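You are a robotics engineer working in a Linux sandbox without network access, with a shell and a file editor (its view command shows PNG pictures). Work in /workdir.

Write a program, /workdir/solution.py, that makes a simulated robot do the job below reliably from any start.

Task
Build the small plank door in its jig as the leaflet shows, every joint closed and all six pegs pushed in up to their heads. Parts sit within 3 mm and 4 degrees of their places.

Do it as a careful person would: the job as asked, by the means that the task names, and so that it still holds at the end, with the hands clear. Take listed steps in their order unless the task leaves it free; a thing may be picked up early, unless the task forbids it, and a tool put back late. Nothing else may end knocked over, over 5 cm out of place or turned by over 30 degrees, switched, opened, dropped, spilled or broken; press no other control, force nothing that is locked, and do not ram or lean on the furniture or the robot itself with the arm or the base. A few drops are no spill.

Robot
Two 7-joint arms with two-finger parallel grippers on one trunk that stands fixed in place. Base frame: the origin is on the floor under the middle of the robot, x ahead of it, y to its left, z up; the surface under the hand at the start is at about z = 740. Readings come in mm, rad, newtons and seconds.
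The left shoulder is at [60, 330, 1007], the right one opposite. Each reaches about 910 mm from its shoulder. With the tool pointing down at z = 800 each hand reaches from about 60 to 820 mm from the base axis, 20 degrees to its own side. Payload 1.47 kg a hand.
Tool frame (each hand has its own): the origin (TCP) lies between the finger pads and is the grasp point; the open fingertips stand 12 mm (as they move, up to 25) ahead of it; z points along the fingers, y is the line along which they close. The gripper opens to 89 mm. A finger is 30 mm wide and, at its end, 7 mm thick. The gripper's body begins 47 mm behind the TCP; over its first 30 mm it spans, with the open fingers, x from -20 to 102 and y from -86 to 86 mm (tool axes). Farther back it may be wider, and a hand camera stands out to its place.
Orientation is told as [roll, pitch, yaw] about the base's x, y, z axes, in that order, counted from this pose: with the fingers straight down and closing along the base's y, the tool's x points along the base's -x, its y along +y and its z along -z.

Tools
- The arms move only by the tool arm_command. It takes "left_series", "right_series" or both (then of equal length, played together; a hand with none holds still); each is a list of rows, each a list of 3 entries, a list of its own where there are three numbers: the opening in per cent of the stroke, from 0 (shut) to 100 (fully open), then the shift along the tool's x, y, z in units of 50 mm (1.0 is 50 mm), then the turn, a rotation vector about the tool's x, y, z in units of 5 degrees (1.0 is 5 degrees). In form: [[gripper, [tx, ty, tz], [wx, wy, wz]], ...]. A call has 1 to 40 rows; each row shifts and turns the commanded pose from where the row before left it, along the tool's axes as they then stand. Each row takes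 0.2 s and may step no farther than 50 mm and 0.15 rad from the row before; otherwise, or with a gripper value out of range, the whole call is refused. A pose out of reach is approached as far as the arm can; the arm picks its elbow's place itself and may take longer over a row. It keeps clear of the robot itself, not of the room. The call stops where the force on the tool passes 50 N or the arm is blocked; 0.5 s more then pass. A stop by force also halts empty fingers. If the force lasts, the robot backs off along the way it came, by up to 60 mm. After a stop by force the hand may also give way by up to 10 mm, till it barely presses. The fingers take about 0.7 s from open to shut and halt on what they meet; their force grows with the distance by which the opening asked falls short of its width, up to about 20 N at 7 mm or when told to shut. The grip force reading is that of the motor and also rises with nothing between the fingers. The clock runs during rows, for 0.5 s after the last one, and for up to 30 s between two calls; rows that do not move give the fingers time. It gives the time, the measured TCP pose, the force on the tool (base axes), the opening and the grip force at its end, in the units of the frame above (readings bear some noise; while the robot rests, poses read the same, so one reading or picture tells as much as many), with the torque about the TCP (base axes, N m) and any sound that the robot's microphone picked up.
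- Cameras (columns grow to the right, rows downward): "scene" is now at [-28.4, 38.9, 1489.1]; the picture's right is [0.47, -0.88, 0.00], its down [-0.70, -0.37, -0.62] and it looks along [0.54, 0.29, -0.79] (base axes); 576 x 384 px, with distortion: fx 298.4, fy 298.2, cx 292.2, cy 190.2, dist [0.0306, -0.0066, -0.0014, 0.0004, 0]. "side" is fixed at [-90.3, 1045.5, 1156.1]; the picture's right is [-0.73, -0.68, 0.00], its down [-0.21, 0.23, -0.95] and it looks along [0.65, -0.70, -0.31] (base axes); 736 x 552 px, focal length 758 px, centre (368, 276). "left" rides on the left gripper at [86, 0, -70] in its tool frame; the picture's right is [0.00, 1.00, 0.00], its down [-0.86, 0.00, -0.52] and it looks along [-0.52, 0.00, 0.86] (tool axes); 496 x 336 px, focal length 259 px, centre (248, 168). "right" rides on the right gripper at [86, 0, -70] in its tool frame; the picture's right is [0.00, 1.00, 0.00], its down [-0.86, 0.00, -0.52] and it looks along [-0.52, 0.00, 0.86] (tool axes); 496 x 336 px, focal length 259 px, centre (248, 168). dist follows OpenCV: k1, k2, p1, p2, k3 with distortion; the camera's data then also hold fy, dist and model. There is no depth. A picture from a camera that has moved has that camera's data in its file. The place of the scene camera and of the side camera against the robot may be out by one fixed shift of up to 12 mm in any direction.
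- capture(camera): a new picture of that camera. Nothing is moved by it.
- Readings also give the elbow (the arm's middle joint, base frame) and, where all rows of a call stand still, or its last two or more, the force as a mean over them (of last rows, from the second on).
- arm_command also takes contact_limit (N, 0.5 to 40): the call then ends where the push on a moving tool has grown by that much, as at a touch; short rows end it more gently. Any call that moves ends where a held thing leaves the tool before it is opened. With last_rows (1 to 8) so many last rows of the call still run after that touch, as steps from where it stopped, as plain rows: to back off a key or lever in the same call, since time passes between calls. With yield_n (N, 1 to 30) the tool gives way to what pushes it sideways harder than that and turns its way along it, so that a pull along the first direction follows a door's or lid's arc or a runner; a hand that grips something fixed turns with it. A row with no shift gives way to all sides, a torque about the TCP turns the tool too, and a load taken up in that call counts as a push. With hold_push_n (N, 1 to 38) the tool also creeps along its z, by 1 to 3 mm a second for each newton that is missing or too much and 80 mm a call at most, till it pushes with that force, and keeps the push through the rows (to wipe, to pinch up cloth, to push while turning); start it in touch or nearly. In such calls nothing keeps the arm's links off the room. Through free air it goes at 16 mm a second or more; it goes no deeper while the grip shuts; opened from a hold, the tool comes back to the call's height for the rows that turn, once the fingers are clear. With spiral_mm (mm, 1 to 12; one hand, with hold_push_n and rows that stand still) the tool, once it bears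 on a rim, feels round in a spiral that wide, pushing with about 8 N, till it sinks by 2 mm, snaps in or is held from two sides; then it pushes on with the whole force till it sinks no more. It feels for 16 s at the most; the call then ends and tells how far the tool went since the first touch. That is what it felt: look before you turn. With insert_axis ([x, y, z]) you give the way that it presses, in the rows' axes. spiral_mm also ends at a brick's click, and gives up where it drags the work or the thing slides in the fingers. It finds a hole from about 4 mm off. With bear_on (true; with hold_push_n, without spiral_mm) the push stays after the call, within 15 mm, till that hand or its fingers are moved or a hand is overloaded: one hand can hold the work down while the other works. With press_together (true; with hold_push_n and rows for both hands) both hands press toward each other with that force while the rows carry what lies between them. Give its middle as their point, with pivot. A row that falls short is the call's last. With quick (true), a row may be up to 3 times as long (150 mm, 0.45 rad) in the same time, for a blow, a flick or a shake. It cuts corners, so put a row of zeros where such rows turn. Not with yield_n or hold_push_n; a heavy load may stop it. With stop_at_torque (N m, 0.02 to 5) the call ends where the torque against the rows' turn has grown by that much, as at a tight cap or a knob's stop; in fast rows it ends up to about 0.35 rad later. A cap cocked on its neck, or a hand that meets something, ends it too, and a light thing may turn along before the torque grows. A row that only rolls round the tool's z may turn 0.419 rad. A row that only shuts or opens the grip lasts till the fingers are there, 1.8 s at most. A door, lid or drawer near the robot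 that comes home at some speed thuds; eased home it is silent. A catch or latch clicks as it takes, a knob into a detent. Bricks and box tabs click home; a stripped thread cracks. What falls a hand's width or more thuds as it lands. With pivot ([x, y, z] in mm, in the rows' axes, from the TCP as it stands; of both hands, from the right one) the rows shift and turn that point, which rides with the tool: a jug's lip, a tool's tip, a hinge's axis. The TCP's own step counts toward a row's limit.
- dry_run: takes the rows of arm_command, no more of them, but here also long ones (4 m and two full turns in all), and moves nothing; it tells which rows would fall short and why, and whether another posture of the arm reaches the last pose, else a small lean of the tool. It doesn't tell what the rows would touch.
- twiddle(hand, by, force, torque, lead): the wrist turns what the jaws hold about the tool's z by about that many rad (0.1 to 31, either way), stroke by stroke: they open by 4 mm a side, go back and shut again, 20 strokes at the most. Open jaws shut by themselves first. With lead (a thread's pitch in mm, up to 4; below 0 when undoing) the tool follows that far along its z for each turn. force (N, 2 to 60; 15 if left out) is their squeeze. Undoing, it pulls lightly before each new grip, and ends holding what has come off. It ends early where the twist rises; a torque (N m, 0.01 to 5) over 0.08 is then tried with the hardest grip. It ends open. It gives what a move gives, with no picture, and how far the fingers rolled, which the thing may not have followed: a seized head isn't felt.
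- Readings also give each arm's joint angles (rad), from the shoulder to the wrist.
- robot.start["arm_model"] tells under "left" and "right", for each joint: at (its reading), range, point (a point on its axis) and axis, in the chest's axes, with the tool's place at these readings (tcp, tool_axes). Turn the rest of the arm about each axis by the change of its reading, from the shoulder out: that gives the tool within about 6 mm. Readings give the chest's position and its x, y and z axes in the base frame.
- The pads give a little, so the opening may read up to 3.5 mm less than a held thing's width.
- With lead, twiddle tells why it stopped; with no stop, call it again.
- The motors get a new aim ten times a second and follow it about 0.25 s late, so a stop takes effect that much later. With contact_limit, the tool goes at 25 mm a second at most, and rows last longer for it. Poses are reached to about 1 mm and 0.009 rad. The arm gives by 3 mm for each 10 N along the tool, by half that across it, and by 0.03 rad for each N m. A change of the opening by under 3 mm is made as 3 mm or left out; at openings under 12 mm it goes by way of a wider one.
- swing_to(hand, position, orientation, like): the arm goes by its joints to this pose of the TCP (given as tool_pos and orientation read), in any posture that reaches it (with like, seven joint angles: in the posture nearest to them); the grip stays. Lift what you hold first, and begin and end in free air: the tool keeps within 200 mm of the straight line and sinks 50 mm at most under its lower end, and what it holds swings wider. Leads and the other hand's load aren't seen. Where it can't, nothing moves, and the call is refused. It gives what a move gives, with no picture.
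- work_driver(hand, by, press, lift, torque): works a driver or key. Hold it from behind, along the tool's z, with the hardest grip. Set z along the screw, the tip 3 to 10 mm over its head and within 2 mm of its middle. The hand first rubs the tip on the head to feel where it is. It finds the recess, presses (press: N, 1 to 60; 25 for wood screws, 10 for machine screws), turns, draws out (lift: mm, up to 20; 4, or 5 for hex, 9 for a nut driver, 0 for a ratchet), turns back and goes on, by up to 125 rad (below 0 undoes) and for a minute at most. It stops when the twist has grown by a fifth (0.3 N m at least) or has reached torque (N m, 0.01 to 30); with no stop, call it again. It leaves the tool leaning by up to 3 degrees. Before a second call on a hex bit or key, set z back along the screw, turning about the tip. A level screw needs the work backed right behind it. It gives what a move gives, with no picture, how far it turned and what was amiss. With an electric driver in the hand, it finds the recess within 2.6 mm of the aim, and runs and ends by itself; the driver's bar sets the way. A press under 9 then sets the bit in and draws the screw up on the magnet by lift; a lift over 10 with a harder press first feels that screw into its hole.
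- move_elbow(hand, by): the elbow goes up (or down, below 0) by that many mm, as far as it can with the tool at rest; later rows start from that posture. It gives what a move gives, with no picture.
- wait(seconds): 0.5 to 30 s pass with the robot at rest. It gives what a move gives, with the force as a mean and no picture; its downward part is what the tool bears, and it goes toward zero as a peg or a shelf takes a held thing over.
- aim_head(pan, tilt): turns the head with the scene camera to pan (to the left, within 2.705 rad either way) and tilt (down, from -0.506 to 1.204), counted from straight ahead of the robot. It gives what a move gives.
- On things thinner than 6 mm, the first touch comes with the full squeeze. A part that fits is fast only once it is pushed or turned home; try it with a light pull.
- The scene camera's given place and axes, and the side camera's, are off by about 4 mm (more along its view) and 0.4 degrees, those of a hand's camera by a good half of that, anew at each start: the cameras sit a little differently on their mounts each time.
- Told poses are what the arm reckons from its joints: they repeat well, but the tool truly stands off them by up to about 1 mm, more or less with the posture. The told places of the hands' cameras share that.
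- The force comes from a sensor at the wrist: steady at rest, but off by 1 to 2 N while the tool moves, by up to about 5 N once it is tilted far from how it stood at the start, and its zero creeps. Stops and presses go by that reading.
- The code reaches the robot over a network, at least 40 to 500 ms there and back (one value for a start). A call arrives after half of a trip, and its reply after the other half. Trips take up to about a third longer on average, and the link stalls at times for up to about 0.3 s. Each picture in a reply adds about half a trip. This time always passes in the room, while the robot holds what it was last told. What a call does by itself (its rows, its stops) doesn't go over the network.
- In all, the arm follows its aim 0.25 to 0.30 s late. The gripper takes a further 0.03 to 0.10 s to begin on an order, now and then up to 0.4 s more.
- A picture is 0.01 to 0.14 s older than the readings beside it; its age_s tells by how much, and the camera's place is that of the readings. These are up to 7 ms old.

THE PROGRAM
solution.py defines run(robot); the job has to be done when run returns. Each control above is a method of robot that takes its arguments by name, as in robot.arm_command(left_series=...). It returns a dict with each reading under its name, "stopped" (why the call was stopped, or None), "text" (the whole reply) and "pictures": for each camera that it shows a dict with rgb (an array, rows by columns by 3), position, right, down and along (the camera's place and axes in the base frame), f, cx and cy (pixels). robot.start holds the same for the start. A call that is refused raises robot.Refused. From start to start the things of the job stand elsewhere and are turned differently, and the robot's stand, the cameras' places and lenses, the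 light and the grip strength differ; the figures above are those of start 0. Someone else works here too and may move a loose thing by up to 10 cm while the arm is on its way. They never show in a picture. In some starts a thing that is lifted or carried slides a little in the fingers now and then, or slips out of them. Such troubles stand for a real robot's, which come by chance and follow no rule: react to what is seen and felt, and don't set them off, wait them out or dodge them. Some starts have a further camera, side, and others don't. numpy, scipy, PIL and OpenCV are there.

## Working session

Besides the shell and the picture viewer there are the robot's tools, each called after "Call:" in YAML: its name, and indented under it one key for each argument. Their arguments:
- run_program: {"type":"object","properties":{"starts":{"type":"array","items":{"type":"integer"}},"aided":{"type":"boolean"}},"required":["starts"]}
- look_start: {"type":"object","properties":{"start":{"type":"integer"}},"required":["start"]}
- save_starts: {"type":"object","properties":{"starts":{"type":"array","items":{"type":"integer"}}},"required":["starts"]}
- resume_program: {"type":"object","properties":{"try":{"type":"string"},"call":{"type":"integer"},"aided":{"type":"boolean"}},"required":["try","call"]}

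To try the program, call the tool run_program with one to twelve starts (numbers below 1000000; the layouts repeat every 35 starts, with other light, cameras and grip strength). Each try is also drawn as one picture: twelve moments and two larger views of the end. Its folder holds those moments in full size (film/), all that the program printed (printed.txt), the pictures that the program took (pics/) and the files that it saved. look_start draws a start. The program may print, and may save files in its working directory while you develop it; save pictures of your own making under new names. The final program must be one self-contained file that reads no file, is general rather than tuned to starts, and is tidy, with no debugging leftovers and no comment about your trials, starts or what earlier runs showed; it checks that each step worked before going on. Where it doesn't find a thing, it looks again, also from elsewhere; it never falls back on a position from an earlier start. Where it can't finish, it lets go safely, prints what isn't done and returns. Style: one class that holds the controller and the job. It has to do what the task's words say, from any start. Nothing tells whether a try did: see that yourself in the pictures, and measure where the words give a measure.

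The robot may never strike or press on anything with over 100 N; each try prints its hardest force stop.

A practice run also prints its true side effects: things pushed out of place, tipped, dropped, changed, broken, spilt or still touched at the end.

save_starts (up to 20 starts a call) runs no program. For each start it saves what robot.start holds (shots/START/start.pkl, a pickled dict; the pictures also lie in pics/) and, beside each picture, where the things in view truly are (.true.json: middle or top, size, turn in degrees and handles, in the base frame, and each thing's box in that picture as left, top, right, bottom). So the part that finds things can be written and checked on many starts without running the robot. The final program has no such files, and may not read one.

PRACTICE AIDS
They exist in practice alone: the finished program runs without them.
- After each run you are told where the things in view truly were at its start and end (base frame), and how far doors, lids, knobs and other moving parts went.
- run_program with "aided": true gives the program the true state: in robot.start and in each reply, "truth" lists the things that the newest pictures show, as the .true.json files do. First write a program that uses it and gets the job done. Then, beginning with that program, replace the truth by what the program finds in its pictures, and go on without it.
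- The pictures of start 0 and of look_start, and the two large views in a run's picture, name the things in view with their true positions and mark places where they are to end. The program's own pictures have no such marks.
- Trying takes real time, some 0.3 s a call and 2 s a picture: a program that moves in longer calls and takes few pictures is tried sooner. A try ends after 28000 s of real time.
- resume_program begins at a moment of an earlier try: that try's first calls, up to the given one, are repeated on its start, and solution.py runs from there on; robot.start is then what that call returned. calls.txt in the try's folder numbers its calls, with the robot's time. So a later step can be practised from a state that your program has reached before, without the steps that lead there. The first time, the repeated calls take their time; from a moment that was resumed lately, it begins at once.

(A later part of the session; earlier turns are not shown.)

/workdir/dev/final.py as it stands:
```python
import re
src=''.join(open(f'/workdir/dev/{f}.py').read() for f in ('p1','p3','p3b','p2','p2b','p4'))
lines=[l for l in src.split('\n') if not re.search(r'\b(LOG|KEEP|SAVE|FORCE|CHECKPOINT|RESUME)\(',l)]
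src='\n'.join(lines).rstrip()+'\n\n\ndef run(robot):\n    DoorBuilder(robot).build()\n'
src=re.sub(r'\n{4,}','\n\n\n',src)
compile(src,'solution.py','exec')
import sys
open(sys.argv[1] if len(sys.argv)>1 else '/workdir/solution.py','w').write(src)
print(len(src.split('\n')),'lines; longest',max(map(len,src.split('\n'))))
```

```bash
cd /workdir; for f in runs/027_*/log.txt; do echo "== $f"; grep "PLAN\|PUSH\|GOT\|STUCK\|SETBACK\|GAVE\|SETUP\|NOPLACE\|Error\|watchdog\|FAILTRACK\|find peg [0-9]\|find board" $f | cut -c1-175; done
```

```text
== runs/027_start131/log.txt
  187 PLAN peg at [370. 579. 767.] -> [490. 215. 759.] cost 1.8 ease 1.00 w 12/26 pick [   0.   -0. -180.] home [ 3.  0. 95.] short 0 grip [-2. 26. 24.] n26
  251 STUCK [490.28 213.97 757.85]
  290 STUCK [490.01 214.08 757.2 ]
  341 STUCK [490.63 213.52 757.1 ]
  388 STUCK [490.85 213.75 756.36]
  432 STUCK [491.4  213.78 756.51]
  432 GAVE UP peg
  465 PLAN peg at [370. 541. 767.] -> [492. 390. 759.] cost 1.8 ease 0.58 w 12/26 pick [ 0. -0.  0.] home [  3.   1. -75.] short 0 grip [-7. 25. 24.] n24
  514 STUCK [492.03 390.85 759.9 ]
  536 STUCK [492.   390.76 760.13]
  557 STUCK [492.01 390.84 760.08]
  581 STUCK [491.96 390.78 759.89]
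  604 STUCK [492.33 390.8  759.89]
  604 GAVE UP peg
  615 PLAN board at [462. -80. 781.] -> [597. 129. 768.] cost -1.2 ease 1.00 w 8/22 pick [-10.  -0. -90.] home [ 13. -33.  97.] short 0 grip [-13. -16.  20.] n40
  669   find board 0.92 0.92 [599.35 125.9  750.89]
  679 PUSH board [599.57 125.71 751.25] [array([613.46, 126.79, 830.99]), array([613.46, 126.79, 780.99]), array([613.46, 126.79, 780.99]), array([672.92, 115.14, 775.81])] [ 
  695   FAILTRACK board 120 [ 0.01 -0.05] [666.75 110.91 743.69] [ 0.02 -0.    0.53  0.11 -0.36 -0.17]
  695 SETBACK the board isn't where it was
  716   find board 0.95 0.95 [602.7  126.05 744.  ]
  733 PUSH board [603.03 125.92 743.71] [array([603.03, 125.92, 822.49]), array([603.03, 125.92, 772.49]), array([603.03, 125.92, 772.49]), array([627.64, 154.35, 772.49])] [ 
  768 PLAN board at [627. 154. 744.] -> [522. 155. 902.] cost 9.9 ease 0.02 w 66/80 pick [ 0. -0. 92.] home [  0. -90.  90.] short 20 grip [-18.  -5.   0.] n33
  783 SETBACK the board didn't come free
    raise SystemExit("watchdog")
SystemExit: watchdog
== runs/027_start134/log.txt
  205 PLAN peg at [419. 629. 767.] -> [540. 140. 759.] cost 1.9 ease 0.70 w 12/26 pick [-0.  1.  0.] home [-3.  0. 83.] short 0 grip [ -3. -26.  24.] n54
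  267 STUCK [541.18 140.1  757.31]
  289 STUCK [541.02 139.71 758.99]
  317 STUCK [541.45 139.73 758.78]
  350 STUCK [541.1  139.9  759.27]
  380 STUCK [541.46 139.81 758.85]
  380 GAVE UP peg
  402 PLAN peg at [420. 591. 767.] -> [539. 440. 759.] cost 1.9 ease 1.00 w 12/26 pick [  -0.    1. -180.] home [ 3.  0. 91.] short 0 grip [-0. 26. 21.] n26
  447 STUCK [538.96 440.17 758.98]
  470 STUCK [538.79 440.57 759.22]
  489 STUCK [539.52 440.32 758.55]
  508 STUCK [539.42 440.18 758.62]
  532 STUCK [539.39 440.33 758.87]
  532 GAVE UP peg
  545 PLAN board at [513. -29. 782.] -> [647. 159. 768.] cost -0.8 ease 0.70 w 8/22 pick [-20.   0. -90.] home [  9. -38.  77.] short 0 grip [-21.  -9.  24.] n45
  604   find board 0.85 0.85 [639.74 161.32 753.69]
  648 STUCK [640.65 161.06 754.82]
  693 PUSH board [640.21 161.46 754.45] [array([646.75, 161.57, 832.48]), array([646.75, 161.57, 782.48]), array([646.75, 161.57, 782.48]), array([701.82, 222.81, 771.96])] [ 
  750 PLAN board at [700. 216. 743.] -> [572. 205. 901.] cost 5.2 ease 0.20 w 66/80 pick [ -0.  -0. 102.] home [  0. -90.  90.] short 20 grip [-18.  -0.   0.] n33
  766 GOT board 2
    LOG("PLAN", DESC(plan)); B.take(plan); B.check_grip(); LOG("GOT", name, n); B.put_back(); part.place = True; break
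AttributeError: 'NoneType' object has no attribute 'place'
== runs/027_start137/log.txt
  278 PLAN peg at [470. -42. 767.] -> [590. 215. 759.] cost 2.2 ease 1.00 w 12/26 pick [  -0.   -0. -180.] home [ 3.  0. 91.] short 0 grip [-1. 26. 21.] n26
  347 STUCK [589.31 213.18 758.91]
  384 STUCK [590.06 212.59 757.55]
  417 STUCK [589.99 212.99 758.02]
  452 STUCK [589.81 213.01 758.28]
  477 STUCK [590.09 212.67 757.56]
  477 GAVE UP peg
  516 PLAN peg at [470. -80. 768.] -> [589. 390. 759.] cost 1.7 ease 0.70 w 12/26 pick [-0. -0.  0.] home [  3.   0. -86.] short 0 grip [-2. 26. 24.] n53
  565 STUCK [589.7  389.78 759.  ]
  589 STUCK [589.64 390.22 759.21]
  611 STUCK [589.75 389.78 759.18]
  632 STUCK [589.64 389.7  759.32]
  649 STUCK [590.47 389.56 758.33]
  649 GAVE UP peg
  667 PLAN board at [562. -80. 781.] -> [547. 199. 769.] cost 0.2 ease 1.00 w 8/22 pick [  0.  -0. -90.] home [  8. -34. 103.] short 0 grip [-14. -48.  35.] n39
  717   find board 0.86 0.86 [550.28 199.53 762.28]
  747 STUCK [550.37 198.8  760.99]
  775 STUCK [549.97 199.13 761.08]
  802 STUCK [550.11 199.03 761.04]
    if not B.set_aside(part, places): LOG("STUCK", part.pose[:3, 3])
    raise SystemExit("watchdog")
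SystemExit: watchdog
== runs/027_start145/log.txt
  255 PLAN peg at [420. 679. 767.] -> [540. 316. 759.] cost 2.3 ease 1.00 w 12/26 pick [ 0. -1.  0.] home [  3.   0. -87.] short 0 grip [-1. 26. 21.] n26
  313 STUCK [539.38 316.78 757.56]
  356 STUCK [539.11 317.03 758.19]
  396 STUCK [538.57 317.67 759.77]
  430 STUCK [539.06 317.04 758.61]
  464 STUCK [539.03 316.83 758.32]
  464 GAVE UP peg
  484 PLAN peg at [419. 641. 767.] -> [539. 491. 759.] cost 1.7 ease 1.00 w 12/26 pick [   0.   -1. -180.] home [ 3.  0. 93.] short 0 grip [-2. 26. 24.] n26
  529 STUCK [539.25 489.5  759.27]
  544 STUCK [539.47 489.55 759.16]
  561 STUCK [539.57 489.39 758.67]
  579 STUCK [539.65 489.4  758.09]
  601 STUCK [539.59 489.22 758.64]
  601 GAVE UP peg
  612 PLAN board at [512.  21. 780.] -> [497. 159. 768.] cost -1.2 ease 1.00 w 8/22 pick [ 0. -0. 90.] home [-17.  30. 120.] short 0 grip [19. -6. 20.] n19
  657   find board 0.70 0.78 [498.12 159.06 767.86]
  699 PUSH board [497.7  159.03 769.03] [array([520.33, 178.77, 872.  ]), array([520.33, 178.77, 822.  ]), array([520.33, 178.77, 822.  ]), array([428.02, 215.52, 832.91])] [-
  731   FAILTRACK board 139 [0.09 0.13] [430.55 213.11 785.67] [-3.7   3.89 13.01  0.25 -3.42  0.46]
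  731 SETBACK the board isn't where it was
  751   find board 0.93 0.93 [477.78 147.65 751.33]
  766 PLAN board at [478. 148. 751.] -> [572. 256. 902.] cost 4.8 ease 0.52 w 66/80 pick [ -8. -13. -48.] home [ 16. -89. 100.] short 20 grip [-15.  30.   0.] n54
  779 GOT board 1
== runs/027_start152/log.txt
  216 PLAN peg at [ 421. -118.  767.] -> [541. 265. 759.] cost 1.6 ease 1.00 w 12/26 pick [-0. -0. -0.] home [-3.  0. 83.] short 0 grip [ -3. -26.  24.] n26
  270 STUCK [540.01 263.75 759.23]
  301 STUCK [539.65 263.33 758.03]
  335 STUCK [539.62 263.09 758.88]
  373 STUCK [539.83 263.57 757.51]
  408 STUCK [539.51 262.88 758.85]
  408 GAVE UP peg
  446 PLAN peg at [421. 579. 767.] -> [540. 390. 759.] cost 1.9 ease 1.00 w 12/26 pick [ 0. -0.  0.] home [  3.   0. -89.] short 0 grip [-1. 26. 21.] n26
  489 STUCK [539.17 390.46 759.53]
  505 STUCK [539.53 390.23 758.29]
  526 STUCK [539.86 389.92 758.3 ]
  540 STUCK [540.39 390.01 759.1 ]
  555 STUCK [540.55 389.97 759.29]
  555 GAVE UP peg
  566 PLAN board at [512. -80. 781.] -> [648. 216. 769.] cost -1.2 ease 0.70 w 8/22 pick [  0.   0. -90.] home [ -1. -34.  88.] short 0 grip [-10.   0.  15.] n41
  620   find board 0.86 0.86 [645.34 218.24 752.51]
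  633 STUCK [645.91 218.59 752.87]
  642 STUCK [646.19 218.07 752.78]
  655 STUCK [645.95 218.33 752.92]
  664 STUCK [645.91 217.99 753.49]
  674 STUCK [645.59 218.25 753.4 ]
  674 GAVE UP board
```

```bash
cd /workdir; cat dev/conf.json; python3 dev/final.py; wc -l solution.py; ls dev | head -100
```

```text
{"limit":800,"text":1}
1791 lines; longest 120
1790 solution.py
base0.py
build.sh
c1.py
c2.py
conf.json
dbg.py
e1.py
e2.py
e3.py
e4.py
e5.py
ed.py
final.py
final_024.py
fitdims.py
lg.sh
mc_before.txt
mcs.py
meas.py
meas2.py
off.py
offb.py
p1.py
p2.py
p2_021.py
p2b.py
p2b_019.py
p2b_025.py
p3.py
p3_017.py
p3_025.py
p3b.py
p4.py
p4_015.py
p4_017.py
p4_018.py
p4_019.py
p4_020.py
p4_021.py
p4_022.py
p4_023.py
p4_025.py
p4_old.py
r1.py
r2.py
r3.py
r4.py
r5.py
sh2.py
show.py
sm.py
t1.py
t10.py
t11.py
t12.py
t13.py
t14.py
t15.py
t16.py
t17.py
t18.py
t19.py
t2.py
t20.py
t21.py
t22.py
t23.py
t24.py
t25.py
t26.py
t27.py
t28.py
t29.py
t3.py
t30.py
t31.py
t32.py
t33.py
t34.py
t35.py
t36.py
t37.py
t38.py
t39.py
t4.py
t40.py
t41.py
t42.py
t43.py
t44.py
t45.py
t46.py
t47.py
t48.py
t49.py
t5.py
t50.py
t6.py
t7.py
t8.py
```

```bash
cd /workdir/dev; cat p4.py
```

```text
# ---------------------------------------------------------------- the job

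TABLE = 740.0
WALL = 370.0                        # how far the hand may go past the jig
CORNER = (-235, -410)               # the near right corner of the work area, from the jig
REACH = 640.0                       # from shoulder to wrist
FAR = 760.0                         # beyond this no hand can pinch along x without leaning
OVERSHOOT = 22.0                    # pushes aim this far past their goal, as the door leans back in the jig
PATIENCE = 24                       # attempts without progress before giving up
FRAME = ["stile", "stile", "middle rail", "end rail", "end rail"]
FINE = np.array((0.7, 0.7, 0.7, 0.008, 0.008, 0.008))       # the doubt about a pose that was seen well
IN_HOLE = np.array((4, 1.5, 1, 0.4, 0.004, 0.004))          # and about a peg in a hole
PROBES = np.array([(0, 0), (2, 0), (-2, 0), (0, 2.5), (0, -2.5), (2.5, 3), (-2.5, -3), (-2.5, 3), (2.5, -3),
                   (4.5, 0), (-4.5, 0), (0, 6), (0, -6)])


def pick_pose(part):
    """The part's pose once the fingers have squared it: a peg turns freely, a far board tips forward in its slot."""
    if part.solid.name == "board" and part.pose[0, 3] > FAR and abs(part.pose[0, 0]) > 0.99:
        foot = shift(part.pose[:3, 3] - 25 * Z)
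        return foot @ turn(-0.07 * Y) @ inverse(foot) @ part.pose
    return upright(part.pose) if part.solid.name == "peg" else part.pose


def top_face(pose):
    """The normal of the face that is turned up."""
    axis = pose[:3, np.abs(pose[2, :3]).argmax()]
    return axis * np.sign(axis[2])


def levelled(pose):
    """The nearest turn in which a face is level."""
    return turn(lean(top_face(pose), Z)) @ placed(pose, np.zeros(3))


def resting(solid, base, spin):
    """The pose of the solid, turned so, lying on the base."""
    return base @ shift(-Z * apply(spin, solid.cloud)[:, 2].min()) @ spin


def fingerings(part, width, random):
    """Tool poses with the fingertips on the part's top: the surest first, then those that get into corners."""
    down, skin = -top_face(part.pose), apply(part.pose, part.solid.skin[:, :3])
    face, length = skin[skin @ down < (skin @ down).min() + 1], part.pose[:3, np.argmax(part.solid.high)]
    square = tool_pose((0, 0, 0), lean(-Z, down) + Z * (heading(length) - np.pi / 2) * (width > 0))
    corners = [face[(face @ square[:3, :2] @ signs).argmax()] for signs in product(SIDES, SIDES)]
    spots = [face.mean(0)] + [0.35 * face.mean(0) + 0.65 * corner for corner in corners]
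    spins = np.radians((0, 180, 90, -90, 45, -45, 135, -135))[:2 if width > 25 else 8]
    for spot, spin, tilt in product(spots, spins, (0, 0.3, -0.3, 0.6, -0.6, 0.85, -0.85)):
        yield touching(square @ turn(Z * spin) @ turn(Y * tilt), width, down, spot)
    with_one_tip = random.uniform((-np.pi, 0.7, -11), (np.pi, 1.05, 11), (100, 3))
    for spot, (spin, tilt, aside), side in product(spots, with_one_tip, SIDES):
        yield touching(square @ turn(Z * spin) @ turn(X * tilt * side), width, down, spot) @ shift(aside, 0, 0)


def make_place(pose, flips, gates=(), kind=None, anchors=(), axis=-Z, slide=0, give=0, force=4, price=0, probes=PROBES):
    """Where a part can go: it enters along the axis and has to find an opening at each gate's distance.

    The part may slide the last of its way by itself, and the place may give way under the push.
    """
    return Record(pose=pose, flips=flips, gates=gates, depth=max(gates, default=0), kind=kind, anchors=anchors,
                  axis=axis, slide=slide, give=give, force=force, price=price, probes=probes, part=None, flip=None)


class DoorBuilder:
    """Moves the arms, keeps track of the things on the bench and puts the door together.

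    A step that doesn't work raises RuntimeError; the hand is then emptied and the step begun anew.
    """

    def __init__(self, robot):
        self.robot, self.solids, self.random = robot, make_solids(), np.random.default_rng(0)
        self.hands = [Record(name=name, arm=make_arm(robot.start, name), mount=MOUNT, opening=OPEN)
                      for name in ("left", "right")]
        self.hand, self.held, self.grip, self.errand = self.hands[1], None, None, None
        self.things, self.lost, self.steps, self.table, self.jig = [], [], [], TABLE, None
        self.read(robot.start)
        for hand in self.hands:
            hand.aim = hand.pose

    # ------------------------------------------------------------ moving

    def read(self, reply):
        for hand in self.hands:
            told = shift(reply[hand.name + "_tool_pos"])
            told[:3, :3] = Rotation.from_euler("xyz", reply[hand.name + "_orientation"]).as_matrix()
            hand.angles, hand.width = np.array(reply[hand.name + "_joint angles"]), reply[hand.name + "_grip_width"]
            hand.bias = arm_bias(hand.arm, hand.angles)
            hand.pose = hand.bias @ told @ DOWN
            FORCE(hand, reply)
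        if self.held:
            self.held.pose = self.hand.pose @ self.grip
            if self.hand.width < 3:
                part, self.held, self.hand.aim = self.held, None, self.hand.pose
                self.forget(part)
                raise RuntimeError(f"the {part.solid.name} slipped out")

    def follow(self, path, **options):
        """Sends the hand along the poses; tells whether nothing stopped it."""
        hand = self.hand
        for first in range(0, len(path), 38):
            poses = [hand.aim, *path[first:first + 38]] + path[-1:] * (first + 38 >= len(path))
            told_goal = inverse(hand.bias) @ poses[-1]
            reply = self.robot.arm_command(**{hand.name + "_series": make_rows(poses, hand.opening)}, **options)
            self.read(reply)
            if not reply["stopped"] and norm(offset(hand.pose, hand.bias @ told_goal)) > 4:
                self.read(self.robot.wait(seconds=0.5))
            miss = offset(hand.pose, hand.bias @ told_goal)
            LOG("   move", poses[-1][:3, 3], "miss", miss * (1, 1, 1, 57, 57, 57), "F", hand.force, hand.torque, hand.width, options or "", (reply["stopped"] or "")[:60], hand.angles)
            hand.aim = hand.pose
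            if "leant" in reply["text"]:
                raise RuntimeError("the arm touched something")
            if reply["stopped"] or norm(miss[:3]) > 6 or norm(miss[3:]) > 0.06:
                return False
            lag = FINE * (1 if options or len(path) < 4 else 3)     # a greater miss means that the robot aims elsewhere
            hand.aim = nudge(hand.pose, np.clip(miss, -lag, lag))
        return True

    def in_reach(self, path):
        """Asks the robot whether the arm can follow the poses from where it stands."""
        poses = [self.hand.aim, *path[::-(len(path) // 40 + 1)][::-1]]
        reply = self.robot.dry_run(**{self.hand.name + "_series": make_rows(poses, self.hand.opening)})
        if "short" in reply["text"]: LOG("  DRY", len(poses), reply["text"][20:], path[-1][:3, 3], self.hand.angles)
        return "short" not in reply["text"]

    def feel(self, goal, force, step=4.5):
        """Goes slowly toward the goal till it meets that force; tells whether it got there."""
        return self.follow(between(self.hand.aim, goal, step=step), contact_limit=force)

    def open_to(self, width):
        self.hand.opening = width
        self.follow([self.hand.aim] * 2)

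    def load(self):
        return self.held and (self.held.solid, self.grip)

    def obstacles(self, ignored=None, spot=None, radius=260):
        """Points on everything but the held and the ignored thing; given a spot, those over and around it."""
        cloud = np.vstack([np.zeros((1, 3))] + [apply(t.pose, t.solid.cloud) for t in self.things
                                                if t is not ignored and t is not self.held])
        if spot is not None:
            height = cloud[:, 2] - spot[2]
            cloud = cloud[(norm((cloud - spot)[:, :2], axis=1) < radius + height) & (height > -130)]
        return cloud

    def clearance(self, pose, width, cloud, load=None, most=30):
        """Room between the hand, with its load of solid and grip, and the table, the wall or the points."""
        floor, wall = (self.table, self.jig.pose[0, 3] + WALL) if self.jig else (self.table + 265, np.inf)
        room = min(-hand_extent(pose, width, -Z) - floor, wall - hand_extent(pose, width, X),
                   hand_room(pose, width, cloud, most))
        if load:
            solid, grip = load
            room = min(room, -depth_in(solid, apply(inverse(pose @ grip), cloud)).max(),
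                       apply(pose @ grip, solid.cloud)[:, 2].min() - floor)
        return room

    def lifted(self, pose, rise):
        """The pose raised, and drawn toward the shoulder as far as the arm's reach demands."""
        pose = shift(Z * rise) @ pose
        inward = unit((self.hand.arm.points[0] - pose[:3, 3]) * (X + Y))
        for _ in range(int(rise) // 20):
            pose = shift(inward * 10 * (stretch(self.hand.arm, pose) > REACH - 25)) @ pose
        return pose

    def route(self, start, goal, width, cloud, load=None, long_way=False):
        """The lowest path from start to goal that passes over everything."""
        for rise in (0, 40, 80, 130, 190, 260):
            corners = [self.lifted(pose, max(start[2, 3], goal[2, 3]) + rise - pose[2, 3]) for pose in (start, goal)]
            across = between(*corners, long_way)
            if all(self.clearance(pose, width, cloud, load) > 22 for pose in across):
                up, down = between(start, corners[0]), between(corners[1], goal)
                if all(self.clearance(pose, width, cloud, load) > 5 for pose in up[1:] + down):
                    return up + up[-1:] + across + across[-1:] + down
        return None

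    def rehearse(self, angles, path, cloud, margin=0.06):
        """For rows of joint angles: the ease with which the arm follows the path, below 0 where it can't."""
        arm, tree = self.hand.arm, cKDTree(np.r_[cloud[:1], cloud[cloud[:, 2] > self.table + 20]][::2])
        ease, alive = np.ones(len(angles)), np.arange(len(angles))
        posts = [(0, 0), arm.points[0, :2] * (1, -1)]       # the trunk and the other shoulder
        for pose in path:
            state = arm_follow(arm, angles, pose, 3)
            elbow, wrist = state.points[:, 3], state.points[:, 5]
            housing = wrist + 40 * state.jacobian[:, 5, 3:]
            forearm = np.array([housing, *np.linspace(wrist, elbow, 5, endpoint=False)])
            ease[alive] = np.min([
                ease[alive], (2 - state.miss) / 1.5, (2.95 - state.angles[:, 3]) / 0.3,
                (np.minimum(state.angles - arm.limits[0], arm.limits[1] - state.angles).min(1) - margin) / 0.35,
                (np.linalg.svd(state.jacobian, compute_uv=False)[:, -1] - 0.022) / 0.12,
                (norm(forearm[:, :, None, :2] - posts, axis=3).min((0, 2)) - 175) / 40,
                (norm(elbow[:, :2], axis=1) - 225) / 40, (elbow[:, 2] - self.table - 150) / 80,
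                (tree.query(forearm, distance_upper_bound=100)[0].min(0) - 68) / 25,
                (np.minimum(wrist[:, 2] - 98, housing[:, 2] - 68) - self.table) / 25], axis=0)
            angles, alive = state.angles[ease[alive] > 0], alive[ease[alive] > 0]
            if not len(alive):
                break
        return ease

    def hub(self, pose):
        """A pose high in free air on the way to this one, where the arm can change its posture."""
        shoulder = self.hand.arm.points[0] * (X + Y)
        outward = unit(pose[:3, 3] * (X + Y) - shoulder + 60 * X)
        height = self.table + 390 + (0.6 * self.held.solid.high.max() if self.held else 0)
        return placed(pose, shoulder + 400 * outward + 200 * pose[:3, 2] * (X + Y) + Z * height)

    def postures(self, goal, onward, width, cloud, load=None):
        """The way from the goal's hub, and the ease and joint angles there for following it and going on."""
        hub, arm = self.hub(goal), self.hand.arm
        way = self.route(hub, goal, width, cloud, load)
        if way is None:
            return None, []
        ahead = -heading(hub[:3, 3] - arm.points[0])
        seeds = [(ahead + 0.9 * swivel, 0.2 + 0.4 * abs(swivel), -swivel, 1.8, twist, 1.0, roll)
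                 for swivel in np.linspace(-1.6, 1.6, 9) for twist in (-1.6, 0, 1.6) for roll in (-1.6, 1.6)]
        angles = wrap(arm_follow(arm, np.array(seeds), hub, 20).angles)
        ease = self.rehearse(angles, [hub, *way, *onward], cloud)
        order = np.argsort(0.03 * norm(angles - self.hand.angles, axis=1) - ease)
        return way, [(ease[i], angles[i]) for i in order if ease[i] > 0]

    def ways(self, goal, onward, width):
        """Paths to the goal that also suit the path onward; before it offers the later ones, the arm swings."""
        hand, cloud, load, awkward = self.hand, self.obstacles(), self.load(), []
        for long_way in (False, True):
            if path := self.route(hand.aim, goal, max(width, hand.width), cloud, load, long_way):
                ease = self.rehearse(hand.angles[None], [*path, *onward], cloud, -0.3 if load else 0.06)[0]
                if ease > (0 if load else 0.7 if onward else 0.3):
                    yield path
                elif ease > 0:
                    awkward.append((ease, path))
        way, postures = self.postures(goal, onward, width, cloud, load)
        yield from (path for ease, path in awkward if all(ease > other - 0.1 for other, _ in postures))
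        yield from (way for _, angles in postures[:9:3] if self.swing(self.hub(goal), angles))

    def travel(self, goal, onward=(), width=None):
        """Goes to the goal, with empty fingers at that opening; tells whether there is a way."""
        hand = self.hand
        width = hand.width if self.held or width is None else width
        for way in self.ways(goal, onward, width):
            if self.in_reach([*way, *onward]):
                hand.opening = hand.opening if self.held else width
                if not self.follow(way) or onward and not self.follow([goal]):
                    raise RuntimeError("the arm didn't get to its goal")
                return True
        return False

    def swing(self, pose, angles, splits=2):
        """Changes the arm's posture high above the bench, in smaller steps if need be."""
        hand, cloud = self.hand, self.obstacles()
        unwound = np.clip(hand.angles[6], -2, 2) - hand.angles[6]
        hub = self.hub(hand.aim) @ turn(hand.arm.axes[6] @ hand.arm.tool[:3, :3] * unwound)
        for _ in range(3):
            if norm((hub - hand.aim)[:3, 3]) > 40:
                way = between(hand.aim, hub)
                if any(self.clearance(p, hand.width, cloud, self.load()) < 22 for p in way):
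                    way = self.route(hand.aim, hub, hand.width, cloud, self.load())
                self.follow(way or between(hand.aim, shift(0, 0, 50) @ hand.aim))
        if hand.pose[2, 3] < hub[2, 3] - 70:
< truncated lines 258-772 >
        hand, part, take = self.hand, plan.part, plan.take
        part.tries += 1
        if not (self.travel(plan.above, plan.path, max(take.opening, 70))
                or self.travel(plan.above, plan.path[:6], take.opening)):
            raise RuntimeError("there is no way to the " + part.solid.name)
        self.confirm(part)
        self.open_to(take.opening)
        if not self.feel(pick_pose(part) @ take.hold, 8):
            raise RuntimeError("the fingers met something beside the " + part.solid.name)
        self.confirm(part)
        miss = offset(pick_pose(part) @ take.hold, hand.pose)
        self.open_to(0)
        if not -5 < hand.width - take.width < 4:
            self.open_to(take.opening)
            raise RuntimeError(f"the fingers didn't get the {part.solid.name}")
        self.held, self.errand, self.grip = part, plan, inverse(nudge(take.hold, miss * (1, 0, 1, 0, 1, 0)))
        if not all(self.feel(goal, 25) for goal in [shift(step) @ hand.aim for step in plan.steps if step.any()]):
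            raise RuntimeError(f"the {part.solid.name} didn't come free")

    def check_grip(self):
        """Looks how the held part sits in the fingers; gives the view."""
        view, across, peg = self.snap(), np.abs(self.grip[1, :3]) > 0.7, self.held.solid.name == "peg"
        spread = np.r_[np.where(across, 0.5, 1 if peg else 2), np.where(across, 0.06 if peg else 0.03, 0.008)]
        doubts = [turn(across * angle) for angle in (0, -0.1, 0.1)[:1 + 2 * peg]]
        edge_on = self.hand.width < 10
        if not edge_on and not self.track(self.held, [view], spread, doubts, 12, 3.5):
            raise RuntimeError(f"the {self.held.solid.name} isn't in the fingers as it should be")
        self.grip = inverse(self.hand.pose) @ self.held.pose
        return view

    def deliver(self, plan):
        """Takes the held part to its place, feels it in and lets go."""
        hand, part, place, aside = self.hand, plan.part, plan.place, np.zeros(3)
        sideways = np.array([np.cross(self.jig.pose[:3, 1], place.axis), self.jig.pose[:3, 1]])

        def at(level):
            return shift(aside - place.axis * level) @ self.goal(place) @ plan.flip @ inverse(self.grip)

        def level_now():
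            return (self.goal(place)[:3, 3] - part.pose[:3, 3]) @ place.axis

        self.check_grip()
        if not self.travel(self.approach(at(0), place), between(at(place.depth + 6), at(plan.short))):
            raise RuntimeError(f"there is no way to the place of the {part.solid.name}")
        self.check_grip()
        self.feel(at(place.depth + 6), 5)
        for gate, end in zip(place.gates, [*np.add(place.gates[1:], 6), plan.short + 4 - place.give / 2]):
            for probe in aside + place.probes @ sideways:
                view, aside = self.check_grip(), probe
                for other, _ in place.anchors:
                    self.track(other.part, [view], FINE, least=60)
                self.feel(at(max(level_now() - 2, gate + 4)), 8)
                entered = self.feel(at(gate - 7), 5, 1) or level_now() < gate - 4
                if entered and part.solid.name == "stile":
                    self.check_grip()
                    entered = self.misfit(part, place)[1] < gate - 3
                LOG("  probe", gate, probe, entered, "level %.1f" % level_now())
                if entered and (self.feel(at(end), place.force, 2.5) or level_now() < max(end + 5, gate - 30, 9)):
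                    break
                self.feel(shift(-place.axis * max(gate + 6 - level_now(), 6)) @ hand.aim, 25)
            else:
                raise RuntimeError(f"the {part.solid.name} doesn't enter its place")
        self.feel(at(plan.short or -OVERSHOOT), place.force, 1)
        LOG("  home level %.1f short %d" % (level_now(), plan.short))
        if place.give:
            self.follow(between(hand.aim, at(max(level_now() + place.give, -1.5)), step=1))
        self.let_go(plan.take.opening, -place.axis * (place.depth - plan.short + 35))
        part.pose = self.goal(place) @ plan.flip

    def let_go(self, opening, retreat):
        """Opens the fingers and draws them off the part."""
        hand, self.held = self.hand, None
        self.open_to(opening)
        if abs(unit(retreat) @ hand.aim[:3, 1]) > 0.3:
            retreat = -60 * hand.aim[:3, 2]
        self.feel(shift(retreat) @ hand.aim, 15)
        self.rise()

    def put_back(self):
        """Lays the held part down where it was taken or, with no way there, where the hand is."""
        plan, part = self.errand, self.held
        if plan.place.axis[2] > -0.5:
            self.feel(shift(-40 * plan.place.axis) @ self.hand.aim, 25)
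        self.rise()
        any(self.travel(shift(Z * up) @ plan.out[1]) for up in (0, 60))
        height = -hand_extent(self.hand.aim, plan.take.opening, -Z) - self.table
        self.feel(shift(Z * (2 - height)) @ self.hand.aim, 10, 2.5)
        self.held = None
        self.open_to(plan.take.width + 5)
        self.let_go(plan.take.opening, 50 * Z)
        for other, _ in plan.place.anchors if part.tries > 1 else ():
            self.secure(other.part, other)

    def recover(self):
        """After a setback: gets the hand empty and clear."""
        for _ in range(3):
            with suppress(RuntimeError, self.robot.Refused):
                return self.put_back() if self.held else self.rise()
        if self.held:
            self.let_go(self.errand.take.opening, 50 * Z)

    def inspect(self, part, place):
        """Looks at a part in the door and at those that it joins."""
        ahead, aside = {"end rail": (0, 0.8), "peg": (0, 0.4)}.get(place.kind, (0.3, 0.4))
        height = 170 + 0.4 * part.solid.high.max()
        views = [view for s in SIDES for view in self.look(part.pose[:3, 3], (0.6 + s * ahead, s * aside), height)]
        for other, _ in place.anchors:
            if not self.track(other.part, views, 2 * FINE, least=60):
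                self.secure(other.part, other)
        outward, peg = -place.axis @ part.pose[:3, :3], place.kind == "peg"
        doubts = [shift(outward * level) @ roll for level in np.arange(0, place.depth, 5)
                  for roll in (ROLLS if peg else ROLLS[:1])]
        part.pose = self.goal(place) @ self.misfit(part, place)[2]
        if not self.track(part, views, 1.5 * IN_HOLE if peg else 3 * FINE, doubts):
            self.forget(part)
            raise RuntimeError(f"the {part.solid.name} isn't in its place")
        self.check_groove(part, views)
        LOG("  inspect", part.solid.name, offset(self.goal(place), part.pose @ self.misfit(part, place)[2]) * (1, 1, 1, 57, 57, 57), np.array(self.misfit(part, place)[:2]))

    def press(self, part, place):
        """Pushes a part home with the tips of the shut fingers; gives how far short they stopped."""
        hand, goal = self.hand, self.goal(place)
        _, gap, flip = self.misfit(part, place)
        slope = (part.pose @ flip)[2, 1]
        raised = np.copysign(min(50 + 5000 * abs(slope), 120), slope) * (place.kind == "stile")
        spot = apply(goal, Y * raised) - place.axis * (np.abs(place.axis @ goal[:3, :3]) @ part.solid.high)
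        cloud = self.obstacles(part, spot)
        poses = [self.jig.pose @ tool_pose((0, 0, 0), np.radians(a))
                 for a in product((0, -15, 15), (0, -20, -35, -50), (-90, 90, 0, 180))]
        for pose in sorted(poses, key=lambda p: round(-p[:3, 2] @ place.axis + abs(p[:3, 1] @ place.axis), 2)):
            pose = touching(pose, 0, place.axis, spot)
            near, far = (shift(-place.axis * (gap + d)) @ pose for d in (6, 35))
            if stretch(hand.arm, pose) < REACH and self.clearance(pose, 0, cloud) > 2 and (
                    self.travel(far, between(far, pose), 0)):
                self.feel(near, 8)
                self.feel(shift(place.axis * OVERSHOOT) @ pose, place.force * (1 + gap / (gap + 3)), 1)
                short = (pose[:3, 3] - hand.pose[:3, 3]) @ place.axis
                LOG("  pressed", short)
                self.follow(between(hand.aim, near, step=1.5) + between(near, far, step=10))
                self.rise()
                return short
        return gap

    def secure(self, part, place):
        """Checks that the part is home, pressing it if not, and only then counts it as built in."""
        board, peg, felt = place.kind == "board", place.kind == "peg", np.inf
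        slacks = (3.5, 4.2, 4.8) if board or part.place and not peg else (1.5, 2.2, 2.8)
        part.place = place.part = None
        for slack in slacks:
            self.inspect(part, place)
            beside, gap, flip = self.misfit(part, place)
            if beside > 7:
                break
            if gap < slack or abs(felt) < 1.5 and (board or gap < 5 and not peg):
                part.place, place.part, place.flip = place, part, flip
                return
            felt = self.press(part, place)
        raise RuntimeError(f"the {part.solid.name} doesn't sit right")

    def carry(self, plan):
        LOG("PLAN", DESC(plan))
        self.take(plan)
        self.deliver(plan)

    def drag(self, plan):
        """Slides a part over the bench with two fingertips pressed on its top."""
        hand, part = self.hand, plan.part
        part.tries += 1
        LOG("PUSH", part.solid.name, part.pose[:3, 3], [s[:3, 3] for s in plan.stops], np.degrees(tool_angles(plan.stops[0])), np.degrees(tool_angles(plan.stops[-1])))
        if not self.travel(plan.stops[0], plan.path, plan.width):
            raise RuntimeError("there is no way to the " + part.solid.name)
        self.confirm(part)
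        if not self.feel(shift(0, 0, 6) @ plan.stops[1], 5):
            raise RuntimeError("the fingers met something beside the " + part.solid.name)
        self.feel(shift(0, 0, -4) @ plan.stops[1], 4, 1)
        down = (-top_face(part.pose) @ hand.aim[:3, :3]).tolist()
        for stop in plan.stops[2:]:
            self.follow([hand.aim] * 3 + between(hand.aim, stop, step=9), hold_push_n=4, insert_axis=down)
        part.pose = plan.end
        self.follow(between(hand.aim, shift(0, 0, 50) @ hand.aim))

    def set_aside(self, part, places=()):
        """Moves a part to a handier spot on its way to the places, by any means; tells whether there is one."""
        left, right = self.hands
        means = [(self.detour, self.carry), (self.plan_drag, self.drag)][::-1 if part.tries % 4 == 3 else 1]
        for hand in (left, right):
            self.hand = hand
            found = next(((act, plan) for planner, act in means if (plan := planner(part, places))), None)
            self.hand = left
            if found and hand is right:
                self.switch_to(right)
                if right.mount is MOUNT:
                    views = self.circle(self.all_of("rack")[0].pose[:3, 3] - 60 * X, 300)
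                    calibrate(right, views, [t for t in self.things if t.solid.wooden], False)
                    LOG("right mount", offset(MOUNT, right.mount) * (1, 1, 1, 1e3, 1e3, 1e3), right.arm.zeros * 1e3)
                self.examine(part)
                found = next(((act, plan) for planner, act in means if (plan := planner(part, places))), found)
            if found:
                act, plan = found
                act(plan)
                self.examine(part)
                return True
        return False

    def candidates(self, places):
        """The loose parts for these places: far ones before the door bars the way, and a stile the right way up."""
        parts = [t for t in self.loose() if t.solid.name in [place.kind for place in places]]
        if places[0].kind == "stile":
            return sorted(parts, key=lambda t: -t.pose[2, 2] * places[0].flips[0][2, 2])[:1]
        return sorted(parts, key=lambda t: (t.tries // 3, t.pose[0, 3] * (1 if t.solid.name == "board" else -1)))

    def advance(self, places):
        """Fills one of the places, or makes that easier by moving a part."""
        self.search(places)
        parts, blockers = self.candidates(places), [self.blockers(place) for place in places]
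        for part, place in product(parts, places):
            if place.kind == part.solid.name and max(self.misfit(part, place)[:2]) < 4 and not part.tries:
                part.tries += 1
                return self.secure(part, place)
        for part in parts:
            free = [p for p, b in zip(places, blockers) if p.kind == part.solid.name and all(t is part for t in b)]
            if free and self.way_out(part):
                self.examine(part)
                plan = self.plan(part, free)
                if not plan: LOG("PLAN none", part.solid.name, part.pose[:3, 3])
                barring = plan and part.tries < 2 and self.bars_way(plan, places)
                if barring and part.tries:
                    part.tries += 1
                elif (barring or not plan) and self.set_aside(part, free):
                    return None
                elif plan:
                    self.carry(plan)
                    return self.secure(part, plan.place)
        stuck = sum(blockers, []) or parts
        nearness = [(depth_among(stuck, apply(t.pose, t.solid.cloud)).max(), t) for t in self.loose()]
        for depth, part in sorted(nearness, key=lambda n: 30 * n[1].tries - n[0]):
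            if depth > (-60 if part.solid.name in FRAME else -3):
                self.examine(part)
                if self.set_aside(part):
                    return None
        raise RuntimeError("no part can be taken")

    def open_places(self):
        """The empty places of the first step that has any."""
        return next(filter(None, ([place for place in step if not place.part] for step in self.steps)), [])

    def proceed(self):
        """Does the next piece of work; tells whether the door is then finished and checked."""
        self.switch_to(self.hands[0])
        if not self.steps:
            self.survey()
        elif self.open_places():
            self.advance(self.open_places())
        else:
            for place in self.steps[-2] + self.steps[-1]:
                self.secure(place.part, place)
            return True
        return False

    def build(self):
        RESUME(self)
        patience, most = 2, -1
        while patience:
            CHECKPOINT(self)
            try:
                if self.proceed():
                    break
            except (RuntimeError, self.robot.Refused) as error:
                LOG("SETBACK", error)
                print(f"Setback: {error}")
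                self.recover()
            built = sum(bool(place.part) for step in self.steps for place in step) if self.steps else -1
            patience, most = (PATIENCE, built) if built > most else (patience - 1, most)
        with suppress(RuntimeError, self.robot.Refused):
            self.park()
        if not patience:
            missing = [place.kind for step in self.steps for place in step if not place.part]
            print("Not done:", ", ".join(missing) or "the door")
```

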